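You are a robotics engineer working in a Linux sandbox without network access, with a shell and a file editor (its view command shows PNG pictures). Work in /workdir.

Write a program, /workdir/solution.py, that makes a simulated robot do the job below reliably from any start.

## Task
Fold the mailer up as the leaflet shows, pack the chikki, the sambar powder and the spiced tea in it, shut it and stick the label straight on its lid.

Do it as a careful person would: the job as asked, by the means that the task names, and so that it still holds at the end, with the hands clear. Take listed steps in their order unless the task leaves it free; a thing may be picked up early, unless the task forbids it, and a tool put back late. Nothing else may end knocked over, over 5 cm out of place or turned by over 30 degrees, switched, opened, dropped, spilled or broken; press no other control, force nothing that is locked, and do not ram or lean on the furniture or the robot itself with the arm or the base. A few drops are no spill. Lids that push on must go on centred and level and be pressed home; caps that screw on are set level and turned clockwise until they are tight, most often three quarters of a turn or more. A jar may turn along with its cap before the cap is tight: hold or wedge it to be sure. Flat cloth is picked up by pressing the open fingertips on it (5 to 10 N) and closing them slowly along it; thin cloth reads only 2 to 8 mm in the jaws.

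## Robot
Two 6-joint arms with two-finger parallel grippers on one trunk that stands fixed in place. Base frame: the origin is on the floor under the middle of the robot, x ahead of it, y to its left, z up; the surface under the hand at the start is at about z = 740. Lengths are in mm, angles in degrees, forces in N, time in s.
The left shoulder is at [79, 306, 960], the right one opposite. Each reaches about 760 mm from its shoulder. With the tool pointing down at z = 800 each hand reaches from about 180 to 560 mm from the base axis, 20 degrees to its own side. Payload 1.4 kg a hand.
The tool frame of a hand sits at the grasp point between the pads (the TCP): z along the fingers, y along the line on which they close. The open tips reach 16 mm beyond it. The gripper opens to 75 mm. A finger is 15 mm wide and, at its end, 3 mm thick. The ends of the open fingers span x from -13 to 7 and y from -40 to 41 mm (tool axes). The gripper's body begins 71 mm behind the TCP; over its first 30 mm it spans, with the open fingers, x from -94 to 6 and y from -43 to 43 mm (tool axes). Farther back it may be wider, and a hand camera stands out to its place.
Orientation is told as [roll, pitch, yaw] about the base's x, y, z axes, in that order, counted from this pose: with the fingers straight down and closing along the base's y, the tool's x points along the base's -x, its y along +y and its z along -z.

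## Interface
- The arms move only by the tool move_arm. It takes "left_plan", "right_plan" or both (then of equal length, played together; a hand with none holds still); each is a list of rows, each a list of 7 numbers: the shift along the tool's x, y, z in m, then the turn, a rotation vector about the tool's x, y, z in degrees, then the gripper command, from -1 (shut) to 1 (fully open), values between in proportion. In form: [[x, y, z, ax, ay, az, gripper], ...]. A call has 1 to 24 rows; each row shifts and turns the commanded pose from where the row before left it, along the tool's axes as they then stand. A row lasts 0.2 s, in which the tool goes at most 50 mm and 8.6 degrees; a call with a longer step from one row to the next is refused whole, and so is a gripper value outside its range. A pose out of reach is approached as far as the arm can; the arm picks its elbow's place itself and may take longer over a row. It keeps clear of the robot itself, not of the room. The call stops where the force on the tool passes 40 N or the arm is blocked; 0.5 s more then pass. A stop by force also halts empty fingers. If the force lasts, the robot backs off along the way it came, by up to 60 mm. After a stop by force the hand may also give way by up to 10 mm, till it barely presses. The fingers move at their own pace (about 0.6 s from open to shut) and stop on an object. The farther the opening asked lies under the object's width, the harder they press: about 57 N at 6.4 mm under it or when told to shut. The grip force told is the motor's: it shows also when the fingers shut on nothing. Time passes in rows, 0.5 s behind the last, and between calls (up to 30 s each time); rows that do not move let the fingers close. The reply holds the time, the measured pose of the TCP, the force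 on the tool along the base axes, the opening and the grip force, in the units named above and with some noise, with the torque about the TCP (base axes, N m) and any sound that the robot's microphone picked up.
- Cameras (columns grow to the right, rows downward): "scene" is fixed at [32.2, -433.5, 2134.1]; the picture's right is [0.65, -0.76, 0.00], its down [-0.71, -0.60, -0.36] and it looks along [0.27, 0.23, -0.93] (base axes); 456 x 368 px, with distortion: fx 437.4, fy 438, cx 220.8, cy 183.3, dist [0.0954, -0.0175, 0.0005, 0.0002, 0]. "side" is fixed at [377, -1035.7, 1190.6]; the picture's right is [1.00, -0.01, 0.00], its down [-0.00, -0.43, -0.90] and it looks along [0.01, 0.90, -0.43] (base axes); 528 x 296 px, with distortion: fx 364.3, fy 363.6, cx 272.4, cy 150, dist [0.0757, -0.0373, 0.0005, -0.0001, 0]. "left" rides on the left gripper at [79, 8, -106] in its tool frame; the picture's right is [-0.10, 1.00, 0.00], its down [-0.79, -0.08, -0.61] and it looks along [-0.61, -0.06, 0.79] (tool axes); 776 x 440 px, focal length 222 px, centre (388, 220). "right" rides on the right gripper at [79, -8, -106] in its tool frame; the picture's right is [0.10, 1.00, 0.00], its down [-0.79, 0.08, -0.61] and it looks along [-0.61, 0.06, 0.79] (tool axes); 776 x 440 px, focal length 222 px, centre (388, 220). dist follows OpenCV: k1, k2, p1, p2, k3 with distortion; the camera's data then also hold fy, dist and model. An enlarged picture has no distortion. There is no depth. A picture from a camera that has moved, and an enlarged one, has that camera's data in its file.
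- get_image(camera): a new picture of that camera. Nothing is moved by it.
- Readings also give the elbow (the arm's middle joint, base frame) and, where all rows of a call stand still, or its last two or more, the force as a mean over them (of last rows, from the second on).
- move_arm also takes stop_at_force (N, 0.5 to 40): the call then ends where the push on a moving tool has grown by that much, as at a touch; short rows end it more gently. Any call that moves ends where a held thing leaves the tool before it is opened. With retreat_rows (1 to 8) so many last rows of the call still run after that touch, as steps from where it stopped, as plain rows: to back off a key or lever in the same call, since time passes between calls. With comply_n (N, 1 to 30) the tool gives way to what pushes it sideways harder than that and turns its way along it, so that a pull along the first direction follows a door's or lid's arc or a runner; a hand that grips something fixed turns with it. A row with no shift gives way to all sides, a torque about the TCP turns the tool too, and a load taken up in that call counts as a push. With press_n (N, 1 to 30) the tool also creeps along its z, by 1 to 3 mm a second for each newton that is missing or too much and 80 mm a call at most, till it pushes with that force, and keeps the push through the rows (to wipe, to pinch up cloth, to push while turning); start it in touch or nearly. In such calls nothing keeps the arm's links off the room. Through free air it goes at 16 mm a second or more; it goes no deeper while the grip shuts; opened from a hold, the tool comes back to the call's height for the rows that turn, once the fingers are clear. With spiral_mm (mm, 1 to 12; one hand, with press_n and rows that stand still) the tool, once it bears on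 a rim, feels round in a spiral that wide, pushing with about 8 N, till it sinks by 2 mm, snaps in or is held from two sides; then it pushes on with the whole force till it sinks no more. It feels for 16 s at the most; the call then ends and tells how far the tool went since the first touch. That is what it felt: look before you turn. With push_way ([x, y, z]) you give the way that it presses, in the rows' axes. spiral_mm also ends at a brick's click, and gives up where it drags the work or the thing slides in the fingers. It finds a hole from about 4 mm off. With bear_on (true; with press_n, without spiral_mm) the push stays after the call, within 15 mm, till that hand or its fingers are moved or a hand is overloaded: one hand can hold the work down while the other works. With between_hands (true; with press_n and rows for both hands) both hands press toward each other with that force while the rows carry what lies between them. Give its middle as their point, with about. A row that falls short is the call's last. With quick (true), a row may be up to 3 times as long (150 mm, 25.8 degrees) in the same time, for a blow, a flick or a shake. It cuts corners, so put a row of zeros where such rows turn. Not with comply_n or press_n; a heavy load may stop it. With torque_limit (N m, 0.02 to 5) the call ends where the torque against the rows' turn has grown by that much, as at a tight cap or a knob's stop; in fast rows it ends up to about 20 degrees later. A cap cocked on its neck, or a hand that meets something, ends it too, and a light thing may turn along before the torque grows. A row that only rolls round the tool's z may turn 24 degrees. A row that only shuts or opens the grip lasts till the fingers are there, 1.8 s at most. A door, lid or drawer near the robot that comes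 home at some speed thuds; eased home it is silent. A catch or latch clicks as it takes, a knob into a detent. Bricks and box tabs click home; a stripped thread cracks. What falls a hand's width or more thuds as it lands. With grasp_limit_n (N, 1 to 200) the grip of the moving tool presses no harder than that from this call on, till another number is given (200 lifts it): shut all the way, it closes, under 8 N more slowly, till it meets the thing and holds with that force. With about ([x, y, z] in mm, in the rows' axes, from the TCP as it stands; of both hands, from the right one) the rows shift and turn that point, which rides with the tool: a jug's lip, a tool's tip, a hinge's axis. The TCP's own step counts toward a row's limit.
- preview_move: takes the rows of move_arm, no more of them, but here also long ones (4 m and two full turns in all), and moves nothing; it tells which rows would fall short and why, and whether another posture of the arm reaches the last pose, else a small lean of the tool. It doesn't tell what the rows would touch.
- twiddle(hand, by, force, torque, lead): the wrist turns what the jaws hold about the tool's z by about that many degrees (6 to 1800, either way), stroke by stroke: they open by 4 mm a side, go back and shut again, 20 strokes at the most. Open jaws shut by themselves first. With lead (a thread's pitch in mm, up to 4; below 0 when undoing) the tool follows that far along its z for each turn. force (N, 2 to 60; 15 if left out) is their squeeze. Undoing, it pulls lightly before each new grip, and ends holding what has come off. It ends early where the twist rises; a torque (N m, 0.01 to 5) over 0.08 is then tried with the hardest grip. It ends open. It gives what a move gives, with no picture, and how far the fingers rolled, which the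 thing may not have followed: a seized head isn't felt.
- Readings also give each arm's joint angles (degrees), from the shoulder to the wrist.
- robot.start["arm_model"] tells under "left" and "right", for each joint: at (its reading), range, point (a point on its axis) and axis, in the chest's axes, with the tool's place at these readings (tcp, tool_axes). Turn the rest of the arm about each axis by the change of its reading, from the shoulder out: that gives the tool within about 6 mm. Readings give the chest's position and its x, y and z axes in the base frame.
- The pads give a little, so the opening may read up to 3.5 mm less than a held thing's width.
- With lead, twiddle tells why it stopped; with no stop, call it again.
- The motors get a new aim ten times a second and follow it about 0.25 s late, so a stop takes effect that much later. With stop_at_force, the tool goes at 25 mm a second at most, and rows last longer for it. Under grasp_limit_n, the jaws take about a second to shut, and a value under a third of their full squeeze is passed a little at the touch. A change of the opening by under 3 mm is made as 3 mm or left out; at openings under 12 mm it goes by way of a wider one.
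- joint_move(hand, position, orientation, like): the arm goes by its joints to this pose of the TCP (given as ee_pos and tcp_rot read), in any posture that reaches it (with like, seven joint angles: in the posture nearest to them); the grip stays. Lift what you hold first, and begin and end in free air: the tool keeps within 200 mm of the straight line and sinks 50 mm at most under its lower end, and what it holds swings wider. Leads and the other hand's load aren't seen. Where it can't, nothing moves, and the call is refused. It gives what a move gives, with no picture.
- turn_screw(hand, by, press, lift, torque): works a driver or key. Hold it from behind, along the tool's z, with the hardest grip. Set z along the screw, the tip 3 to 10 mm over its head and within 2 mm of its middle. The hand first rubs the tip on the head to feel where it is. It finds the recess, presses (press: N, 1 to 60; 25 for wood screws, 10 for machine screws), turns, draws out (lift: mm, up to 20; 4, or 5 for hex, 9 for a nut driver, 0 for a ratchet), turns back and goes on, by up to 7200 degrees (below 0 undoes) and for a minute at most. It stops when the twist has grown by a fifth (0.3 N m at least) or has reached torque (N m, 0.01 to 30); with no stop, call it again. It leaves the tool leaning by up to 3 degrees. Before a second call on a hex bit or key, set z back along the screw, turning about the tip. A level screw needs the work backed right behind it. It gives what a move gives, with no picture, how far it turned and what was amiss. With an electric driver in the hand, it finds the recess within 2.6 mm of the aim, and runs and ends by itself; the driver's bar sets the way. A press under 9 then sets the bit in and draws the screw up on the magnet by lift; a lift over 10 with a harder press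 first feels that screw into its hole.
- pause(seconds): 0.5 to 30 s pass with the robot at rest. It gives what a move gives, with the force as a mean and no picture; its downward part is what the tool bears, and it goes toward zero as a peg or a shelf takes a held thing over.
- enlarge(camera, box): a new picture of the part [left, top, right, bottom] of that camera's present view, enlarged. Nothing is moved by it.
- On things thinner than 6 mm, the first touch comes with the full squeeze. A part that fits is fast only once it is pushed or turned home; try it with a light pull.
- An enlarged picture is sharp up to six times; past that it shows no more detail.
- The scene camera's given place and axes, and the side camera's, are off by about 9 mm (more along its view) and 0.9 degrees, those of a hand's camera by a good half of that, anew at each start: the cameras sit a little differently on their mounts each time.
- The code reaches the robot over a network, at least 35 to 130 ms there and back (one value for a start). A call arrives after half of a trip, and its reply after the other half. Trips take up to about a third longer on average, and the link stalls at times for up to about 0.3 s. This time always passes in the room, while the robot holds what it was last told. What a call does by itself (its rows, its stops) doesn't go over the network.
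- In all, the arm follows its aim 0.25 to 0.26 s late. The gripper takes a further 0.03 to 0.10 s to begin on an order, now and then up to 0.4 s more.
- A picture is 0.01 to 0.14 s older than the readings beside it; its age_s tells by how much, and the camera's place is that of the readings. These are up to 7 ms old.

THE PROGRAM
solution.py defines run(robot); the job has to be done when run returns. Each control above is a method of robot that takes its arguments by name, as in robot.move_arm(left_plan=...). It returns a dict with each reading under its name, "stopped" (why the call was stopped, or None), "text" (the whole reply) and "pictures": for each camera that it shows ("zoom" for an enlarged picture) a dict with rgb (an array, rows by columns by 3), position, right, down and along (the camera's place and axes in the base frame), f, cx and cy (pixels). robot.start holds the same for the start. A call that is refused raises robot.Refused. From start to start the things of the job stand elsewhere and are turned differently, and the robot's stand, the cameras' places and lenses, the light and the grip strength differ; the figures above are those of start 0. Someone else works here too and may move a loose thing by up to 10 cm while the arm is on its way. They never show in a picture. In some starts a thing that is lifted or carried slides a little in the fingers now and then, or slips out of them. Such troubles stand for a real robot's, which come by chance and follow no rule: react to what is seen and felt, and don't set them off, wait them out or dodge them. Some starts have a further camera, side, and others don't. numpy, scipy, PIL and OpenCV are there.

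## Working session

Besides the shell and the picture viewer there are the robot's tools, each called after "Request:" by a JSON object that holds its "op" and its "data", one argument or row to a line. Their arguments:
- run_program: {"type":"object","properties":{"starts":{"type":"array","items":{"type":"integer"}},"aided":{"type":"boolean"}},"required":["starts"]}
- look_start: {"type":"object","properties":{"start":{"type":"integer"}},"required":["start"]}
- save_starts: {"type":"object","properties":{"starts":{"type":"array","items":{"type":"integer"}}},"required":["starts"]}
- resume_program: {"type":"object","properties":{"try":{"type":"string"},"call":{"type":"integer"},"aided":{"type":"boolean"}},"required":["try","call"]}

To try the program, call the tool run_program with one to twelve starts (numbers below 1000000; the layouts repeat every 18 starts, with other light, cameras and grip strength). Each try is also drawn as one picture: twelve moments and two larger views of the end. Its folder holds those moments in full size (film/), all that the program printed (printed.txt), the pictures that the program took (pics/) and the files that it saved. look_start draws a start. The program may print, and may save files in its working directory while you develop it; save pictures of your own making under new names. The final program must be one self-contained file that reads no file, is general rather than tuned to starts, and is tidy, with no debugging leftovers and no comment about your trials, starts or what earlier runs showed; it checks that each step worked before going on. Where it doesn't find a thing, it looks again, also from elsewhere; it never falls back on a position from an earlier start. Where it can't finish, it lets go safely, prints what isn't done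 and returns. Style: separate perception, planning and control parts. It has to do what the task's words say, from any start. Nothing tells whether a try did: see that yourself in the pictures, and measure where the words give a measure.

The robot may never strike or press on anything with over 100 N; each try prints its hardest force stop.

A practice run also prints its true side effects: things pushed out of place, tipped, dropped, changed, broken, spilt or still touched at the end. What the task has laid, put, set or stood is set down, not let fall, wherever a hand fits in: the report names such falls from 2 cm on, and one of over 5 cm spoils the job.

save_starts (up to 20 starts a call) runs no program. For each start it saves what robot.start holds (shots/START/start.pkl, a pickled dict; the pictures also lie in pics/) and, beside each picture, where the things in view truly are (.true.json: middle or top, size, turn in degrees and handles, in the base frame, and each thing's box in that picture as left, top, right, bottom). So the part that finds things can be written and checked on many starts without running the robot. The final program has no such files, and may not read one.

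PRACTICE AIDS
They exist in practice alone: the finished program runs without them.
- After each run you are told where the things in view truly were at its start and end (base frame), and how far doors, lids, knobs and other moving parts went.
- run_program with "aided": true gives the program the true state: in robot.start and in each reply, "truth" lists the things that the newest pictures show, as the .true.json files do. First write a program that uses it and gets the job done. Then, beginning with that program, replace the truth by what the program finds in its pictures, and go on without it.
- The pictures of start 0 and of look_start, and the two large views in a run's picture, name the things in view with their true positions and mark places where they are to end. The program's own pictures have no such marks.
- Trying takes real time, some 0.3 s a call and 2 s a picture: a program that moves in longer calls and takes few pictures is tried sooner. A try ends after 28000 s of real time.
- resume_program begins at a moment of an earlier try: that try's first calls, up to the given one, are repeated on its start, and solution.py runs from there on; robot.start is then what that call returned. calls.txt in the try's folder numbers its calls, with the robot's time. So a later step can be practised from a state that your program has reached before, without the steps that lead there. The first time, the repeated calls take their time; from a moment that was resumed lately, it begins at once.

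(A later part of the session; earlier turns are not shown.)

```bash
cd /workdir && cat parts/44_manoeuvres.py
```

```text
# ============================================================================
# Planning: the manoeuvres that hold the mailer
# ============================================================================

WALL_X, WALL_TOP = 94.8, 66.0


def strip(side):
    return [("outer", side), ("top", side), ("inner", side)]


def ears(side):
    return [("front ear", side), ("back ear", side)]


def walls(side):
    return ["front"] + strip(side) + ears(side)


class Press(Manoeuvre):
    """Fingertips bear on one of some spots, while the mailer goes through some shapes."""

    working = 12

    def __init__(self, hand, angles, spots, touched, shapes=({},), stances=STANCES, gap=0):
        super().__init__(hand, angles)
        self.spots, self.touched, self.changes, self.stances, self.gap = spots, touched, shapes, stances, gap

    def variants(self):
        return itertools.product(self.spots, self.stances)

    def cost(self):
        return 0.5 * (1 + self.variant[1][2, 2])

    def aim(self):
        return touch(*self.variant, gap=self.gap)

    def stages(self):
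        aim = Aim(self.variant[0] + EZ * 4, self.variant[1], self.gap, (0, 0, 14))
        return [(aim, changes) for changes in self.changes]


class Straddle(Manoeuvre):
    """Pinches the standing front wall down to its foot, where it holds the base against the lid's pull."""

    touched, working = ("table", "base", "front"), 75

    def variants(self):
        return (22, 15, 30)

    def cost(self):
        return abs(self.variant - 22) / 30

    def aim(self, y, up, gap, force=0):
        rotation = stance(90 - 90 * self.side, self.side * self.variant)
        place = vec(-15 * self.side, y, CARD) + rotation[:, 2] * up / rotation[2, 2]
        return Aim(place, rotation, gap, (7, 0, 16), -EZ * force)

    def stages(self):
        return [(self.aim(-45, 40, 75), {}), (self.aim(-59, 0, 3), {})]


class EarGrip(Manoeuvre):
    """Pinches a folded ear, by which its wall can be set upright."""

    working = 100

    def __init__(self, hand, angles, name):
        super().__init__(hand, angles)
        self.name, self.wall, self.touched = name, PANELS[name].parent, [name]

    def variants(self):
        return itertools.product(range(-30, 50, 5), SIDES)

    def cost(self):
        return abs(self.variant[0]) / 200

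    def aim(self, gap, out=0, changes=()):
        """The fingers point down along the ear, slanting toward its crease."""
        (slant, flip), (side, end) = self.variant, np.sign(PANELS[self.name].crease[:2])
        way = heading((-side * sind(slant), -end * cosd(slant)))
        return pinch(self.name, (side * 133, end * 94), way, flip, {**self.angles, **dict(changes)}, gap, out)

    def stages(self):
        upright = {self.wall: 90}
        return [(self.aim(22, 30), {}), (self.aim(22), {}), (self.aim(3, 0, upright), upright)]


class WallGrip(Manoeuvre):
    """Pinches a finished side wall from above, to hold the box or to drag it."""

    working = 40

    def __init__(self, hand, angles):
        super().__init__(hand, angles)
        self.touched = walls(self.side)

    def variants(self):
        return itertools.product((15, 5, 25, -5), (-12, -25))

    def cost(self):
        return abs(self.variant[0] - 15) / 100 + abs(self.variant[1] + 12) / 200

    def aim(self, gap, out=0):
        pitch, y = self.variant
        rotation = stance(-90, 0, pitch)
        return Aim(vec(self.side * WALL_X, y, 40) - rotation[:, 2] * out, rotation, gap)

    def stages(self):
        return [(self.aim(32, 32), {}), (self.aim(32), {})]


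# ============================================================================
# Planning: the manoeuvres that fold the walls
# ============================================================================

class Lever(Manoeuvre):
    """Starts a flat panel: one fingertip pins its crease, the other squeezes its edge, and the hand tips over."""

    touched = ["table"] + NAMES
    # where along the crease, the panel's width there, how far to tip, the pull toward the crease, seconds held
    PLANS = {"inner": (0, 61.4, 40, 6, 2), "front": (-50, 62.3, 38, 7, 2), "back": (-112, 61, 45, 7, 4)}

    def __init__(self, hand, angles, name):
        super().__init__(hand, angles)
        self.name, self.panel = name, PANELS[name]
        self.along, width, self.top, self.pull, self.hold = self.PLANS.get(name) or self.PLANS[name[0]]
        self.inset, self.span = 2 if name == "back" else 3, width - 3

    def variants(self):
        return SIDES

    def aim(self, tilt, width, gap, force=0, up=0, pinning=1.0, pull=0):
        """width: between the fingertips; pinning: the share of the force that is shifted to the one on the crease."""
        panel, flip = self.panel, self.variant
        rotation = rot(panel.axis * (tilt - 3)) @ tool_axes(-EZ, -panel.out * flip)
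        pin = panel.crease + panel.axis * self.along + panel.out * self.inset + EZ * (CARD / 2 + up)
        return Aim(pin, rotation, gap, (0, flip * width / 2, 16), -EZ * force - panel.out * pull).on_point(
            (0, flip * width / 2 * pinning, 16))

    def stages(self):
        return [(self.aim(tilt, self.span, self.span), {self.name: tilt}) for tilt in (0, self.top)]


class PushOver(Manoeuvre):
    """Folds the started front wall: a finger's pad drives its edge, then the fingertip its face."""

    touched, working = ("table", "front"), 70
    WIDTH, TOP = 62.3, 146

    def variants(self):
        return itertools.product((30, 20, 40), (10, 15))

    def cost(self):
        return abs(self.variant[0] - 30) / 50 + (self.variant[1] - 10) / 25

    def aim(self, angle, over, drive=0, load=1.0, out=0, up=0):
        """over: how far the fingertip reaches past the edge; drive: the push along the panel."""
        panel, rotation = PANELS["front"], stance(0, *self.variant)
        bent, pointing = panel.bend(angle), rotation[:, 2]
        outward, normal, slant = bent[:3, :3] @ panel.out, bent[:3, 2], unit(pointing * (0, 1, 1))
        edge = apply(bent, panel.crease + EX * 15 + panel.out * self.WIDTH - EZ * CARD / 2)
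        if slant @ normal < 0:
            tip, lever = edge + pointing * over / (pointing @ slant), self.WIDTH
        else:
            tip, lever = edge - outward * over, self.WIDTH - over
        gap = np.interp(angle, (45, 100), (75, 25))
        push = normal * load * moment(max(angle, 11), 190) / lever - outward * drive
        aim = Aim(tip + panel.out * out + EZ * up, rotation, gap, (5, -np.sign(rotation[1, 1]) * gap / 2, 16), push)
        return aim.into(placed("base", self.angles))

    def stages(self):
        return [(self.aim(angle, over), {"front": angle}) for angle, over in ((14, 15), (70, 16), (self.TOP, 18))]


class LiftBack(Manoeuvre):
    """Folds the back wall by the lid, which is pinched at its wing."""

    working, FOLD = 100, 35
    # for each of three grips the back, lid and wing angles that it leads through
    LIFTS = [[(45, -10, 35), (76, -20, 35)], [(82, -21, 35), (108, -30, 35)],
             [(100, -32, 30), (122, -44, 30), (138, -51, 30), (148, -55, 30)]]
    END = (88, -29, 0)

    def __init__(self, hand, angles):
        super().__init__(hand, angles)
        self.wing = "wing", self.side
        self.touched = [self.wing, "lid"]
        self.lifts = [lift for lift in self.LIFTS if spring_back(lift[-1][0]) > angles["back"] + 5] or self.LIFTS[-1:]

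    def variants(self):
        """The fingers' slant on the wing in each lift; the wrist needs more of it as the wall comes up."""
        return itertools.product(*[(0, -10, 10), (10, 20), (32, 24, 38)][-len(self.lifts):])

    def cost(self):
        return (abs(self.variant[0]) + abs(self.variant[-1] - 32)) / 100

    def shape(self, back, lid, wing):
        return {"back": back, "lid": lid, self.wing: wing}

    def aim(self, shape, slant, gap=0, load=1.0, out=0):
        side, angles = self.side, self.shape(*shape)
        aim = pinch(self.wing, (side * 105, 170), 90 + side * (90 + slant), side, angles, gap, out)
        _, along, normal = placed("back", angles)[:3, :3].T
        across = (moment(shape[0], 190) - moment(shape[1], 174)) / 62.7 + 0.4
        return aim.but(push=load * (across * normal - 4 * along))

    def ready(self, out=0):
        """The open fingers round the wing as it lies."""
        lid, slant = placed("lid", self.angles)[:3, :3], self.variant[0]
        aim = self.aim((self.angles["back"], self.angles["lid"], self.FOLD), slant, 32, 0)
        return aim.moved(lid @ vec(self.side * cosd(slant) * out, sind(slant) * out,
                                   (self.angles[self.wing] - self.FOLD) / 5.5))

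    def stages(self):
        moments = [(lift[end], slant) for slant, lift in zip(self.variant, self.lifts) for end in (0, -1)]
        return [(self.ready(48), {})] + [(self.aim(shape, slant, 3), self.shape(*shape))
                                         for shape, slant in moments + [(self.END, self.variant[-1])]]


class EarFold(EarGrip):
    """Folds an ear in, pinched by its faces."""

    TOP = 146

    def variants(self):
        return itertools.product(range(-10, 61, 5), SIDES)

    def cost(self):
        return 0.0

    def ready(self, gap, out=0):
        """The fingers round the ear as it stands, already turned a little."""
        ahead = {self.name: self.angles[self.name] + 12}
        return self.aim(gap, out, ahead).moved(self.aim(0).place - self.aim(0, 0, ahead).place)

    def shape(self, angle):
        return {self.name: angle, self.wall: min(self.angles[self.wall], 84)}

    def stages(self):
        shapes = [self.shape(angle) for angle in np.linspace(self.angles[self.name] + 12, self.TOP, 7)[1:]]
        return [(self.ready(20, out), {}) for out in (35, 0)] + [(self.aim(3, 0, each), each) for each in shapes]


def strip_shape(side, outer, rest, lead=0):
    """The angles of a side strip whose two further creases are bent by so much in all."""
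    return dict(zip(strip(side), (outer, (rest - lead) / 2, (rest + lead) / 2)))


class Scoop(Manoeuvre):
    """Raises an outer side wall: a finger slides under the started strip, and the jaws take it up by its end."""

    WAY = [(12, 28), (30, 24), (60, 20), (90, 18)]  # the outer crease, and the two others together

    def __init__(self, hand, angles):
        super().__init__(hand, angles)
        self.touched = strip(self.side) + ["table"]

    def variants(self):
        return range(-20, 25, 5)

    def under(self, x, z):
        rotation = stance(-90, 0, self.variant)
        rotation = rot(EY * self.side * 52) @ rotation
        return Aim((self.side * x, 0, z), rotation, 30, (0, np.sign(rotation[0, 1] * self.side) * 18, 16))

    def shape(self, outer, rest):
        return strip_shape(self.side, outer, rest, 14)

    def aim(self, shape, gap=0, out=0):
        rotation = rot(EY * self.side * (90 - sum(shape.values()))) @ stance(-90, 0, self.variant)
        return Aim(apply(placed(("inner", self.side), shape), (self.side * (217 + out), 0, CARD / 2)), rotation, gap)

    def stages(self):
        shapes = [self.shape(*each) for each in self.WAY]
        return [(self.under(x, 4), {}) for x in (245, 220)] + [(self.aim(each, 3), each) for each in shapes]


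class Roll(Manoeuvre):
    """Rolls an inner wall over the ears and down into the box, between one finger within and one without."""

    working = 80
    # the inner wall's angle to the base, the hand's lean, the outer wall's angle
    WAY = [(110, 35, 70), (135, 32, 80), (160, 27, 87), (180, 22, 87), (200, 14, 87), (220, 6, 88), (240, 0, 89),
           (255, 0, 90), (270, 0, 90)]

    def __init__(self, hand, angles):
        super().__init__(hand, angles)
        self.touched = strip(self.side) + ears(self.side)

    def variants(self):
        return range(-10, 25, 5)

    def aim(self, angle, lean, outer, off=0, load=1.0):
        side, shape = self.side, strip_shape(self.side, outer, angle - outer)
        inner, rotation = placed(("inner", side), shape), rot(EY * side * lean) @ stance(-90, 0, self.variant)
        tip, finger, gap = apply(inner, (side * 214, -8, -off)), -np.sign(rotation[0, 1] * side), 60
        if angle > 170:
            top, across = apply(placed(("outer", side), shape), (side * 161.2, -8, 0)), -finger * rotation[:, 1]
            gap = max((top - tip) @ across, (side * 99.7 - tip[0]) / across[0]) + np.interp(angle, (170, 200), (10, 0))
            gap = np.clip(gap, 0, 70)
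        push = inner[:3, 2] * moment((angle - outer) / 2, 112) / 46 * (np.interp(angle, (180, 220), (1, 0)), 1, 1)
        push -= (side * np.interp(angle, (135, 180, 220), (0, 1.5, 0)), 0, np.interp(angle, (180, 240), (0, 3)))
        return Aim(tip, rotation, gap, (0, finger * (gap / 2 + np.interp(angle, (150, 210), (3.5, 0))), 16), push * load)

    def now(self):
        return sum(self.angles[name] for name in strip(self.side))

    def ready(self, off):
        lean = np.interp(self.now(), *np.array([(90, 38, 0)] + self.WAY).T[:2])
        return self.aim(self.now(), lean, self.angles["outer", self.side], off, 0)

    def way(self):
        return [each for each in self.WAY if each[0] > min(self.now(), 230)]

    def stages(self):
        return [(self.ready(0), {})] + [(self.aim(angle, lean, outer), strip_shape(self.side, outer, angle - outer))
                                        for angle, lean, outer in self.way()]


# ============================================================================
# Planning: the manoeuvres that close the lid
# ============================================================================

class LidFold(Manoeuvre):
    """Folds a wing or the flap, pinched by its faces; the lid is swayed to where the arm has room."""

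    working = 100

    def __init__(self, hand, angles, name):
        super().__init__(hand, angles)
        self.name, self.touched, side = name, [name], self.side
        if name == "flap":
            self.spots, self.ways = [(side * x, 272) for x in (0, 30, 55)], [-90 - side * a for a in range(0, 51, 10)]
            self.top, self.lids, self.leave = 118, (-40, -30, -20, -5), 14
        else:
            self.spots, self.ways = [(side * 122, 197), (side * 120, 180)], [-90 - side * a for a in range(0, 81, 10)]
            self.top, self.lids, self.leave = 110, (-25, -15, -5, 5), 17

    def variants(self):
        return itertools.product(self.spots, self.ways, SIDES, self.lids, self.lids)

    def cost(self):
        early, late = self.variant[3:]
        return (abs(early - self.angles["lid"]) + abs(late - early)) / 200

    def aim(self, lid, angle, gap=0, out=0):
        return pinch(self.name, *self.variant[:3], {**self.angles, "lid": lid, self.name: angle}, gap, out)

    def way(self):
        """The lid's angle and the panel's, from now till the panel is bent farthest."""
        lid, angle = self.angles["lid"], self.angles[self.name]
        return [(np.interp(part, (0, 0.35, 1), (lid, *self.variant[3:])), angle + (self.top - angle) * part)
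                for part in np.linspace(0, 1, 7)]

    def end(self):
        return self.leave - 14, max(spring_back(self.top), self.angles[self.name])

    def stages(self):
        way = self.way()
        moments = [(*way[0], 34, 42)] + [(*each, 3, 0) for each in way[::2]] + [(*self.end(), 34, 38)]
        return [(self.aim(*each), {"lid": each[0], self.name: each[1]}) for each in moments]


class LidRaise(LidFold):
    """Only stands the lid up, by a wing that stays as it is."""

    def __init__(self, hand, angles):
        super().__init__(hand, angles, ("wing", -hand.sign))
        self.ways = [-90 - self.side * slant for slant in range(30, 111, 10)]
        self.top, self.lids = angles[self.name], (0,)


class WingRoll(Manoeuvre):
    """Bends a wing on toward the lid's inside, between one fingertip on it and one on the lid's back."""

    working, TOP = 60, 159

    def __init__(self, hand, angles):
        super().__init__(hand, angles)
        self.wing = "wing", self.side
        self.touched = [self.wing, "lid"]

    def variants(self):
        return itertools.product(range(10, 50, 5), (-20, -10, 0, 10, 20), SIDES)

    def way(self):
        return [angle for angle in (20, 45, 70, 90, 110, 125, 140) if angle > self.angles[self.wing] + 5] + [self.TOP]

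    def shape(self, angle, lid):
        """lid: its angle at rest, from which the push on the wing sways it a little."""
        return {"lid": lid + np.interp(angle, (0, 45, 90, 125), (0, 5, 2, 0)), self.wing: angle}

    def aim(self, shape, off=0, load=1.0, gap=None):
        (slant, lean, flip), side, angle = self.variant, self.side, shape[self.wing]
        lid, wing = (placed(name, {**self.angles, **shape}) for name in ("lid", self.wing))
        pointing = (-side * cosd(slant) * cosd(lean), -sind(slant), -cosd(slant) * sind(lean))
        rotation, normal = lid[:3, :3] @ tool_axes(pointing, EZ * flip * side), lid[:3, 2]
        tip, closing = apply(wing, (side * 128, 193.7, -off)), rotation[:, 1] @ normal
        if gap is None:
            gap = min(75, (tip - lid[:3, 3]) @ normal / abs(closing) + np.interp(angle, (90, 120, 138), (75, 14, 0)))
        push = wing[:3, 2] * 170 * np.radians(np.clip(angle, 0, 0.365 * angle + 6.7)) / 41 * load
        push -= normal * (push @ normal) * np.interp(angle, (115, 138), (0, 1))
        across = gap / 2 + np.interp(angle, (0, 40, 70, 120), (6, 3.5, 3, 0))
        return Aim(tip, rotation, gap, (np.interp(angle, (20, 60), (0, 4)), np.sign(closing) * across, 16), push)

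    def ready(self, out=0):
        return self.aim({self.wing: self.angles[self.wing]}, 12, 0).moved(EX * self.side * out)

    def stages(self):
        shapes = [self.shape(angle, self.angles["lid"]) for angle in self.way()]
        return [(self.ready(), {})] + [(self.aim(each), each) for each in shapes]


class Shut(Manoeuvre):
    """Brings the lid down with one fingertip on its back, while the other keeps the flap aimed into the box."""

    touched, working = ("flap", "lid", "front"), 70
    # the lid's angle, the flap's, where the fingertip is on the flap, the hand's pitch
    WAY = [(14, 104, 43, 5), (28, 104, 43, 8), (42, 106, 43, 10), (52, 113, 43, 12), (58, 113, 42, 12),
           (64, 113, 39, 12), (71, 109, 32, 12)]

    def variants(self):
        return itertools.product((0, -15 * self.side), (0, 10 * self.side, 20 * self.side), (0, 180))

    def clip(self, lid, flap, reach, pitch, slack=0, off=0, load=1.0):
        """slack: how far the finger at the lid's back stays off it."""
        (x, lean, camera), shape, rest = self.variant, {"back": 90, "lid": lid, "flap": flap}, self.angles["flap"]
        lid_frame, flap_frame, rotation = placed("lid", shape), placed("flap", shape), stance(camera, lean, pitch)
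        normal, hinge = lid_frame[:3, 2], vec(x, 59, 64.2)
        finger = np.sign(rotation[:, 1] @ normal)
        tip, across = apply(flap_frame, (x, 236.6 + reach, -off)), finger * rotation[:, 1]
        gap = min(75, (tip - lid_frame[:3, 3]) @ normal / (across @ normal) + slack)
        on_flap = flap_frame[:3, 2] * 290 * np.clip((flap - rest) / (0.6 * rest + 11), 0, 1) / reach
        missing = np.interp(lid, (0, 12), (0, 300)) - cross(tip - hinge, on_flap)[0]
        on_lid = max(missing / cross(tip - across * gap - hinge, normal)[0], 0) * np.interp(slack, (0, 14), (1, 0))
        on = (0, finger * (gap / 2 + np.interp(flap, (70, 130), (2.5, 0))), 16)
        return Aim(tip, rotation, gap, on, load * (on_flap + normal * on_lid) * (1, 0.15, 0.8))

    def ready(self, off):
        return self.clip(self.angles["lid"], self.angles["flap"], 43, 5, 50, off, 0)

    def way(self):
        """Aims, each with the lid's and the flap's angle, till the flap is within the front wall."""
        lid = self.angles["lid"]
        first = [(lid + 3, max(85, self.angles["flap"]), 43, 2, 40), (max(lid, 6), 100, 43, 3, 8)]
        moments = first + [each for each in self.WAY if each[0] > min(lid, 45)]
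        return [(self.clip(*each), {"lid": each[0], "flap": each[1]}) for each in moments]

    def press(self, lid, along, load, off=0):
        """One fingertip on the lid's back, so far from its hinge."""
        (x, lean, camera), frame = self.variant, placed("lid", {"back": 90, "lid": lid})
        rotation = stance(camera, lean, np.interp(lid, (70, 90), (15, 0)))
        return Aim(apply(frame, (x, 121.7 + along, -off)), rotation, 75, (0, np.sign(rotation[1, 1]) * 39, 16),
                   frame[:3, 2] * load * 355 / along)

    def stages(self):
        return [(self.ready(14), {})] + self.way() + [(self.press(90, 95, 0), {"lid": 90, "flap": 92})]


# ============================================================================
# Planning: the manoeuvres with the cartons and the label
# ============================================================================

BERTHS = {"sambar powder": (-54, 10), "chikki": (57, -10), "spiced tea": (3, 0)}  # x in the box, the hand's lean
LABEL_ON_LID = pose((10, 0, WALL_TOP))


def berths(name, size):
    """The poses at which a carton is let go in the box; beside a wall it is tipped, to give the hand room."""
    x, lean = BERTHS[name]
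    tipped = turned(vec(x + np.sign(lean) * size[1] / 2, 0, CARD + 1), EY * lean)
    return [tipped @ pose((x, 2, CARD + 1), rot(EZ * yaw)) for yaw in (90, -90)]


class Carry(Manoeuvre):
    """Takes a carton by its long sides from where it lies to one of some poses."""

    touched, working = ["table", "base"] + walls(1) + walls(-1), 75

    def __init__(self, hand, angles, size, source, targets):
        super().__init__(hand, angles)
        self.size, self.source, self.targets = size, source, targets

    def variants(self):
        return itertools.product(range(-40, 41, 10), (0, -10, 10), (0, 180), (25, 13), self.targets)

    def cost(self):
        pitch, lean, _, slack, _ = self.variant
        return abs(pitch) / 200 + abs(lean) / 25 + (25 - slack) / 40

    def grip(self, gap, up=0):
        """In the carton's frame; the fingers' lowest corner stays clear of the table."""
        pitch, lean, turn = self.variant[:3]
        rotation = rot(EX * lean) @ rot(EY * pitch) @ rot(EZ * turn) @ FINGERS_DOWN
        return Aim((0, 0, max(7 + abs(lean) / 3, self.size[2] - 20) + abs(pitch) / 20 + up), rotation, gap)

    def take(self, source, up=0):
        return self.grip(min(self.size[1] + self.variant[3], 75), up).into(source)

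    def put(self, gap, up=0):
        return self.grip(gap).into(self.variant[4]).moved(EZ * up)

    def stages(self):
        return [(self.take(self.source, up), {}) for up in (0, 50)] + [
            (self.put(self.size[1] + 5, up), {}) for up in (0, 80)]


class Stick(Manoeuvre):
    """Takes the label by its free end, and lays it on the lid from its far end on."""

    touched, working = (("thing", 0), "lid", "front", "flap"), 28

    def __init__(self, hand, angles, source):
        """The feeder is the first of the blocks."""
        super().__init__(hand, angles)
        self.source = source

    def variants(self):
        return itertools.product(range(-60, 76, 15), (15, 25, 35, 45), SIDES)

    def cost(self):
        return abs(self.variant[0]) / 300 + abs(self.variant[1] - 25) / 100

    def grip(self, gap, out=0, up=0):
        """In the label's frame."""
        slant, pitch, flip = self.variant
        spot = vec(np.interp(slant, (-45, 45), (-16, 16)), -33, up)
        return Aim(spot, rot(EX * -pitch) @ tool_axes((-sind(slant), cosd(slant), 0), EZ * flip), gap).backed(out)

    def lay(self, up, gap=0, out=0):
        """With the fingers so high, the label's far end meets the lid where it is to lie."""
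        short = 78 - np.sqrt(78 ** 2 - up ** 2) + 0.02 * up
        return self.grip(gap, out, up).moved(EY * short).into(LABEL_ON_LID)

    def stages(self):
        return [(self.grip(26, out).into(self.source), {}) for out in (30, 0)] + [(self.lay(up, 2), {}) for up in (58, 12)]
```

```bash
cd /workdir && cat parts/50_control.py parts/55_crew.py
```

```text
# ============================================================================
# Control: the arms
# ============================================================================

def spaced(start, aims, step, turn):
    """The way through some aims, cut into rows of at most this step and turn."""
    rows = []
    for goal in aims:
        change = difference(start.tcp, goal.tcp)
        count = max(np.linalg.norm(change[:3]) / step, np.linalg.norm(change[3:]) / turn,
                    np.linalg.norm(goal.push - start.push) / 2.5, abs(goal.gap - start.gap) / max(step, 8), 0.1)
        count = int(np.ceil(count))
        rows += [start.toward(goal, (i + 1) / count) for i in range(count)]
        start = goal
    return rows


class Hand:
    """One arm: what it reads, what it was told, and where its fingers truly are."""

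    FRICTION = vec(0.15, 0.4, 0.35, 0.2, 0.22, 0.15)  # how far each joint trails its command
    STIFFNESS = vec(80, 80, 80, 11, 11, 11) * 1000 * np.pi / 180  # N mm a degree

    def __init__(self, name, start):
        self.name, self.sign = name, 1 if name == "left" else -1
        self.linkage = Linkage(start["arm_model"][name], np.array(start["chest position"]))
        self.read(start)
        self.errors = Errors(self.linkage, inverse(self.reading) @ camera_pose(start["pictures"][name]))
        self.restart(self.gap)
        self.trim = np.zeros(3)  # added to its aims, against what it was found to miss them by
        self.hold = self.load = None  # how it holds the mailer; points of what it carries, in the tool's frame

    def read(self, reply):
        self.reading = read_pose(reply[self.name + "_ee_pos"], reply[self.name + "_tcp_rot"])
        self.q = self.linkage.solve(self.reading)[0]
        self.force = np.array(reply[self.name + "_wrist_force"])
        self.gap = reply[self.name + "_finger_gap"]

    def restart(self, gap):
        """Takes the measured pose as the commanded one."""
        tcp = self.tcp
        self.aim = Aim(tcp[:3, 3], tcp[:3, :3], gap, (0, 0, 0))
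        self.command, self.aim_q, self.lead, self.behind = self.reading, self.q, np.zeros(6), False

    def rebase(self):
        """Puts the aim where the standing command truly leads, after the errors have been estimated anew."""
        tcp = self.errors.true_tcp(self.aim_q)
        self.aim = self.aim.but(place=apply(tcp, self.aim.on), rotation=tcp[:3, :3])

    @property
    def tcp(self):
        return self.errors.true_tcp(self.q)

    def camera(self):
        return self.tcp @ self.errors.true_mount()

    def balls(self):
        return arm_balls(self.errors, self.q, self.gap)

    def balls_at(self, aim):
        return arm_balls(self.errors, self.errors.reading_for(aim.tcp)[0], aim.gap)

    def margin(self, aim):
        return self.errors.reading_for(aim.tcp)[1]

    def row(self, aim):
        """The row that reaches an aim: each joint leads by its friction and by its share of the push."""
        q, _ = self.errors.reading_for(aim.tcp)
        self.lead = np.clip(self.lead + 3 * (q - self.aim_q), -self.FRICTION, self.FRICTION)
        _, points, axes = self.linkage.chain(q)
        strain = np.cross(axes, aim.place - points) @ aim.push / self.STIFFNESS
        limits = self.linkage.LIMITS
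        command = self.linkage.forward(np.clip(q + self.lead + strain, limits[:, 0] + 0.7, limits[:, 1] - 0.7))
        step = difference(self.command, command)
        excess = max(np.linalg.norm(step[:3]) / 49, np.linalg.norm(step[3:]) / 8.4, 1)
        step, self.behind = step / excess, excess > 1
        self.command, self.aim, self.aim_q = self.command @ nudge(step), aim, q
        return [*(step[:3] / 1000).tolist(), *step[3:].tolist(), float(np.clip(aim.gap / 37.5 - 1, -1, 1))]


class Motion:
    """Moves the hands along ways given as aims in the base frame."""

    def __init__(self, robot):
        self.robot = robot
        self.left, self.right = Hand("left", robot.start), Hand("right", robot.start)
        self.hands = (self.left, self.right)

    def take(self, reply):
        for hand in self.hands:
            hand.read(reply)
        self.reply = reply
        return reply

    def play(self, ways, **options):
        """Plays rows for one hand or both; tells why it stopped, if it did."""
        length = max(len(way) for way in ways.values())
        for first in range(0, length, 24):
            plans = {}
            for hand, way in ways.items():
                rows = (way + [way[-1]] * length)[first:min(length, first + 24)]
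                plans[hand.name + "_plan"] = [hand.row(aim) for aim in rows]
            reply = self.take(self.robot.move_arm(**plans, **options))
            if reply["stopped"] or "now the measured one" in reply["text"]:
                for hand in self.hands if reply["stopped"] else ways:
                    hand.restart(hand.aim.gap)
                return reply["stopped"] or "a pose was out of reach"
        if any(hand.behind for hand in ways):
            return self.play({hand: [hand.aim] * 3 for hand in ways}, **options)
        return None

    def go(self, hand, aims, step=35, turn=6, **options):
        return self.play({hand: spaced(hand.aim, aims, step, turn)}, **options)

    def travel(self, hand, postures, aim, **options):
        """Goes through these postures by the joints, so that the wrist never meets its stops, and ends at an aim."""
        frames = [hand.errors.true_tcp(q) for q in joint_way([hand.aim_q] + postures, 10)[:-1]]
        gaps = np.interp(np.linspace(0, 1, len(frames)), (0.3, 0.7), (hand.aim.gap, aim.gap))
        way = [Aim(frame[:3, 3], frame[:3, :3], gap, (0, 0, 0)) for frame, gap in zip(frames, gaps)]
        return self.go(hand, way + [aim], 45, 8, **options)

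    def resync(self, hand):
        """Where the robot has led a hand off its way, takes it to the commanded pose; it must be in free air."""
        off = difference(hand.reading, hand.command)
        if np.linalg.norm(off[:3]) > 9 or np.linalg.norm(off[3:]) > 4:
            try:
                self.take(self.robot.joint_move(hand=hand.name, position=hand.command[:3, 3].tolist(),
                                                orientation=[float(a) for a in told_angles(hand.command)]))
            except self.robot.Refused:
                hand.restart(hand.aim.gap)
                return "the arm doesn't get to its aim"
        return self.reply["stopped"]


# ============================================================================
# Control: what the two hands do in any step
# ============================================================================

class Trouble(Exception):
    """Something in a step didn't go as planned."""


class Unfinished(Exception):
    """A step couldn't be done."""


def require(condition, trouble):
    if not condition:
        raise Trouble(trouble)


class Crew:
    """The two hands at the mailer. Their aims are given in its frame."""

    def __init__(self, robot):
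        self.robot, self.motion = robot, Motion(robot)
        self.left, self.right = self.hands = self.motion.hands
        self.scene = Scene(robot, self.hands)
        self.frame, self.angles = self.scene.frame, self.scene.angles

    def other(self, hand):
        return self.right if hand is self.left else self.left

    def local(self, thing):
        """A pose or an aim of the base frame in the mailer's."""
        return thing.into(inverse(self.frame)) if isinstance(thing, Aim) else inverse(self.frame) @ thing

    def here(self, hand):
        """The aim that a hand stands at, without its push."""
        return self.local(hand.aim).moved(-hand.trim).pressing(0)

    def miss(self, hand, aim):
        return apply(self.local(hand.tcp), aim.on) - aim.place

    def wait(self, seconds):
        self.motion.take(self.robot.pause(seconds=seconds))

    # ---- moving

    def go(self, hand, *aims, gain=0.0, may_stop=False, **options):
        """Goes through some aims; a share of what the last is missed by is made up for from then on."""
        way = [aim.moved(hand.trim).into(self.frame) for aim in aims]
        gap = arm_gap(self.other(hand).balls(), np.array([hand.balls_at(aim) for aim in way[::-3]]))
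        require(may_stop or gap > -5, "the arms would meet")
        stop = self.motion.go(hand, way, **options)
        require(may_stop or not stop, stop)
        hand.trim = (hand.trim - gain * self.miss(hand, aims[-1])).clip(-30, 30) * (not stop)
        return stop

    def together(self, ways, step=20, turn=5):
        """Both hands go through as many aims each, in step."""
        rows, last = {hand: [] for hand in ways}, {hand: hand.aim for hand in ways}
        for goals in zip(*ways.values()):
            goals = {hand: goal.moved(hand.trim).into(self.frame) for hand, goal in zip(ways, goals)}
            count = max(len(spaced(last[hand], [goal], step, turn)) for hand, goal in goals.items())
            for hand, goal in goals.items():
                rows[hand] += [last[hand].toward(goal, (i + 1) / count) for i in range(count)]
            last = goals
        stop = self.motion.play(rows)
        require(not stop, stop)

    def grip(self, hand, aim, least=1.0, rows=4, **options):
        """Shuts the fingers, which must stop on something."""
        self.go(hand, *[aim] * rows, **options)
        require(hand.gap > least, "the fingers shut on nothing")

    def swing(self, hand, aim, make_way=True):
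        """Goes to an aim through free air, round whatever is in the way."""
        self.release(hand)
        goal, other = aim.into(self.frame), self.other(hand)
        if make_way:
            self.make_way(other, hand.balls_at(goal))
        room = Room(self.frame, self.angles, self.scene.blocks(), other.balls())
        way, _ = route(room, hand.errors, hand.aim_q, hand.errors.reading_for(goal.tcp)[0],
                       max(goal.gap, hand.gap), hand.load)
        hand.trim = np.zeros(3)
        options = {"grasp_limit_n": 200} if hand.load is None else {}
        stop = self.motion.travel(hand, way, goal, **options) or self.motion.resync(hand)
        require(not stop, stop)

    def make_way(self, hand, balls):
        if hand.hold is None and arm_gap(hand.balls(), balls) < 40:
            self.park(hand)

    def park(self, hand, out=0):
        """Takes a hand to its own side of the mailer, from where its camera sees it."""
        x, y = self.frame[:2, 3]
        place = (np.clip(x - 10, 300, 400), hand.sign * np.clip(hand.sign * y + 230 + out, 200, 480), 870 + out)
        rotation = rot(EX * hand.sign * -15) @ stance(90 * hand.sign)
        self.swing(hand, self.local(Aim(place, rotation, hand.aim.gap)), make_way=False)

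    # ---- looking

    def look(self, hand, before=None):
        require(self.scene.look(hand, before) is not False, "the mailer isn't where it was")

    def approach(self, hand, aim):
        """Swings to an aim, given as a function, and looks; again if what it depends on has moved."""
        for _ in range(3):
            goal = aim().into(self.frame)
            self.swing(hand, aim())
            self.look(hand)
            if np.linalg.norm(aim().into(self.frame).place - goal.place) < 15:
                return
        raise Trouble("the mailer keeps moving")

    def inspect(self, hand, expected, before, spread=8):
        """Looks at what a manoeuvre has done to some creases; from farther off too if they don't show."""
        self.scene.expect(expected, spread)
        self.motion.resync(hand)
        before = {name: before[name] for name in expected}
        if not self.scene.look(hand, before) or min(map(self.scene.belief.spread, expected)) > 0.6 * spread:
            self.park(hand)
            self.look(hand, before)

    def overview(self, places, pitch=0):
        """Shots of both cameras from high above the table."""
        for hand in self.hands:
            goal = Aim((places[0], hand.sign * places[1], 985), rot(EY * -pitch) @ FINGERS_DOWN, 75)
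            self.swing(hand, self.local(goal.but(gap=75 if hand.load is None else 0)), make_way=False)
        return [self.scene.snap(hand) for hand in self.hands]

    # ---- holding the mailer

    def choose(self, manoeuvre, other_arm=None):
        ease = manoeuvre.choose(self.frame, self.scene.blocks(), other_arm)
        require(ease > -0.7, "there is no room for the hand")
        return ease

    def engage(self, manoeuvre, holder=None, force=17):
        """Readies a manoeuvre: its hand is freed, and the other one holds the mailer or keeps out of the way."""
        self.choose(manoeuvre)
        self.release(manoeuvre.hand)
        other, sweep = self.other(manoeuvre.hand), manoeuvre.sweep(self.frame)
        if holder is None:
            self.release(other)
            self.make_way(other, sweep)
        elif not (other.hold and other.hold.serves_for(holder) and arm_gap(other.balls(), sweep) > 15):
            self.release(other)
            self.choose(holder, sweep)
            self.take_hold(holder, force)
        return manoeuvre

    def take_hold(self, holder, force):
        take = {Press: self.press, Straddle: self.straddle, EarGrip: self.hold_ear, WallGrip: self.hold_wall}
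        take[type(holder)](holder.hand, holder, force)
        holder.hand.hold = holder

    def press(self, hand, press, force):
        aim = press.aim()
        if aim.place[2] > 10:
            self.approach(hand, lambda: aim.backed(35))
        else:
            self.swing(hand, aim.backed(35))
        self.go(hand, aim.moved(EZ * 8), gain=0.8)
        self.go(hand, aim, aim.pressing(force), step=4)

    def straddle(self, hand, straddle, force):
        self.approach(hand, lambda: straddle.aim(-45, 115, 75))
        self.go(hand, straddle.aim(-45, 40, 75), step=30)
        self.go(hand, straddle.aim(-50, 8, 75), straddle.aim(-52, 0, 75, 3), step=8)
        self.go(hand, straddle.aim(-57, 0, 30, 3), *[straddle.aim(-59, 0, 0, 3)] * 3, straddle.aim(-59, 0, 0, force),
                step=15)
        require(hand.gap > 1, "the fingers shut on nothing")
        self.scene.expect({"base": 0}, 1, 6)

    def hold_ear(self, hand, grip, force):
        self.approach(hand, lambda: grip.aim(22, 50))
        self.go(hand, grip.aim(22, 30), gain=0.8)
        self.go(hand, grip.aim(22), gain=0.5)
        self.grip(hand, grip.aim(0))
        way = zip(np.linspace(self.angles[grip.wall], 91, 6), np.linspace(3, force, 6))
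        self.go(hand, *[grip.aim(0, 0, {grip.wall: angle}).pressing(share) for angle, share in way])
        self.scene.expect({grip.wall: 90}, 2)

    def hold_wall(self, hand, grip, force):
        self.approach(hand, lambda: grip.aim(32, 50))
        self.go(hand, grip.aim(32, 32), gain=0.8)
        self.go(hand, grip.aim(32), gain=0.5)
        self.grip(hand, grip.aim(0), 5)
        self.go(hand, grip.aim(0).pressing(force))

    def release(self, hand):
        if hand.hold is not None:
            self.withdraw(hand, hand.hold.leeway)

    def withdraw(self, hand, distance):
        """Ends a hand's push, lets go of the mailer if it grips it, and draws back along its fingers."""
        aim, hand.hold = self.here(hand), None
        way = [aim]
        if hand.load is None and hand.gap > aim.gap + 0.8:
            aim = aim.but(gap=min(hand.gap + 22, 75))
            way += [aim] * 3
        self.go(hand, *way, aim.moved(EZ * 2), aim.moved(EZ * 5), aim.moved(EZ * 5).backed(distance), may_stop=True)

    # ---- checking

    def ensure(self, what, done, action, tries=3, enough=None):
        """Acts till a step is seen to be done. If it never is, goes on only if what was reached is enough."""
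        for _ in range(tries):
            if done():
                return
            try:
                action()
            except Trouble as trouble:
                print(f"{what}: {trouble}")
                self.recover()
        if not (enough or done)():
            raise Unfinished(what)

    def stand_clear(self):
        """Takes both hands off whatever they touch, and to the sides."""
        for hand in sorted(self.hands, key=lambda each: each.hold is not None):
            room = Room(self.frame, self.angles, self.scene.blocks())
            if hand.hold is not None or room.gap(hand.balls()) < 12:
                self.withdraw(hand, 70)
        for hand in self.hands:
            try:
                self.park(hand)
            except Trouble:
                self.withdraw(hand, 50)

    def recover(self):
        """Stands clear, and looks at the mailer afresh."""
        self.stand_clear()
        self.scene.belief.loosen(10, 4, [2] + [8] * (len(NAMES) - 1))
        if not all([self.scene.look(hand, self.doubts) for hand in self.hands]):
            try:
                self.scene.seek_mailer(self.overview((310, 150)), self.scene.belief.values[3] + np.r_[-60:61:4], 200)
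            except Trouble:
                self.stand_clear()
```

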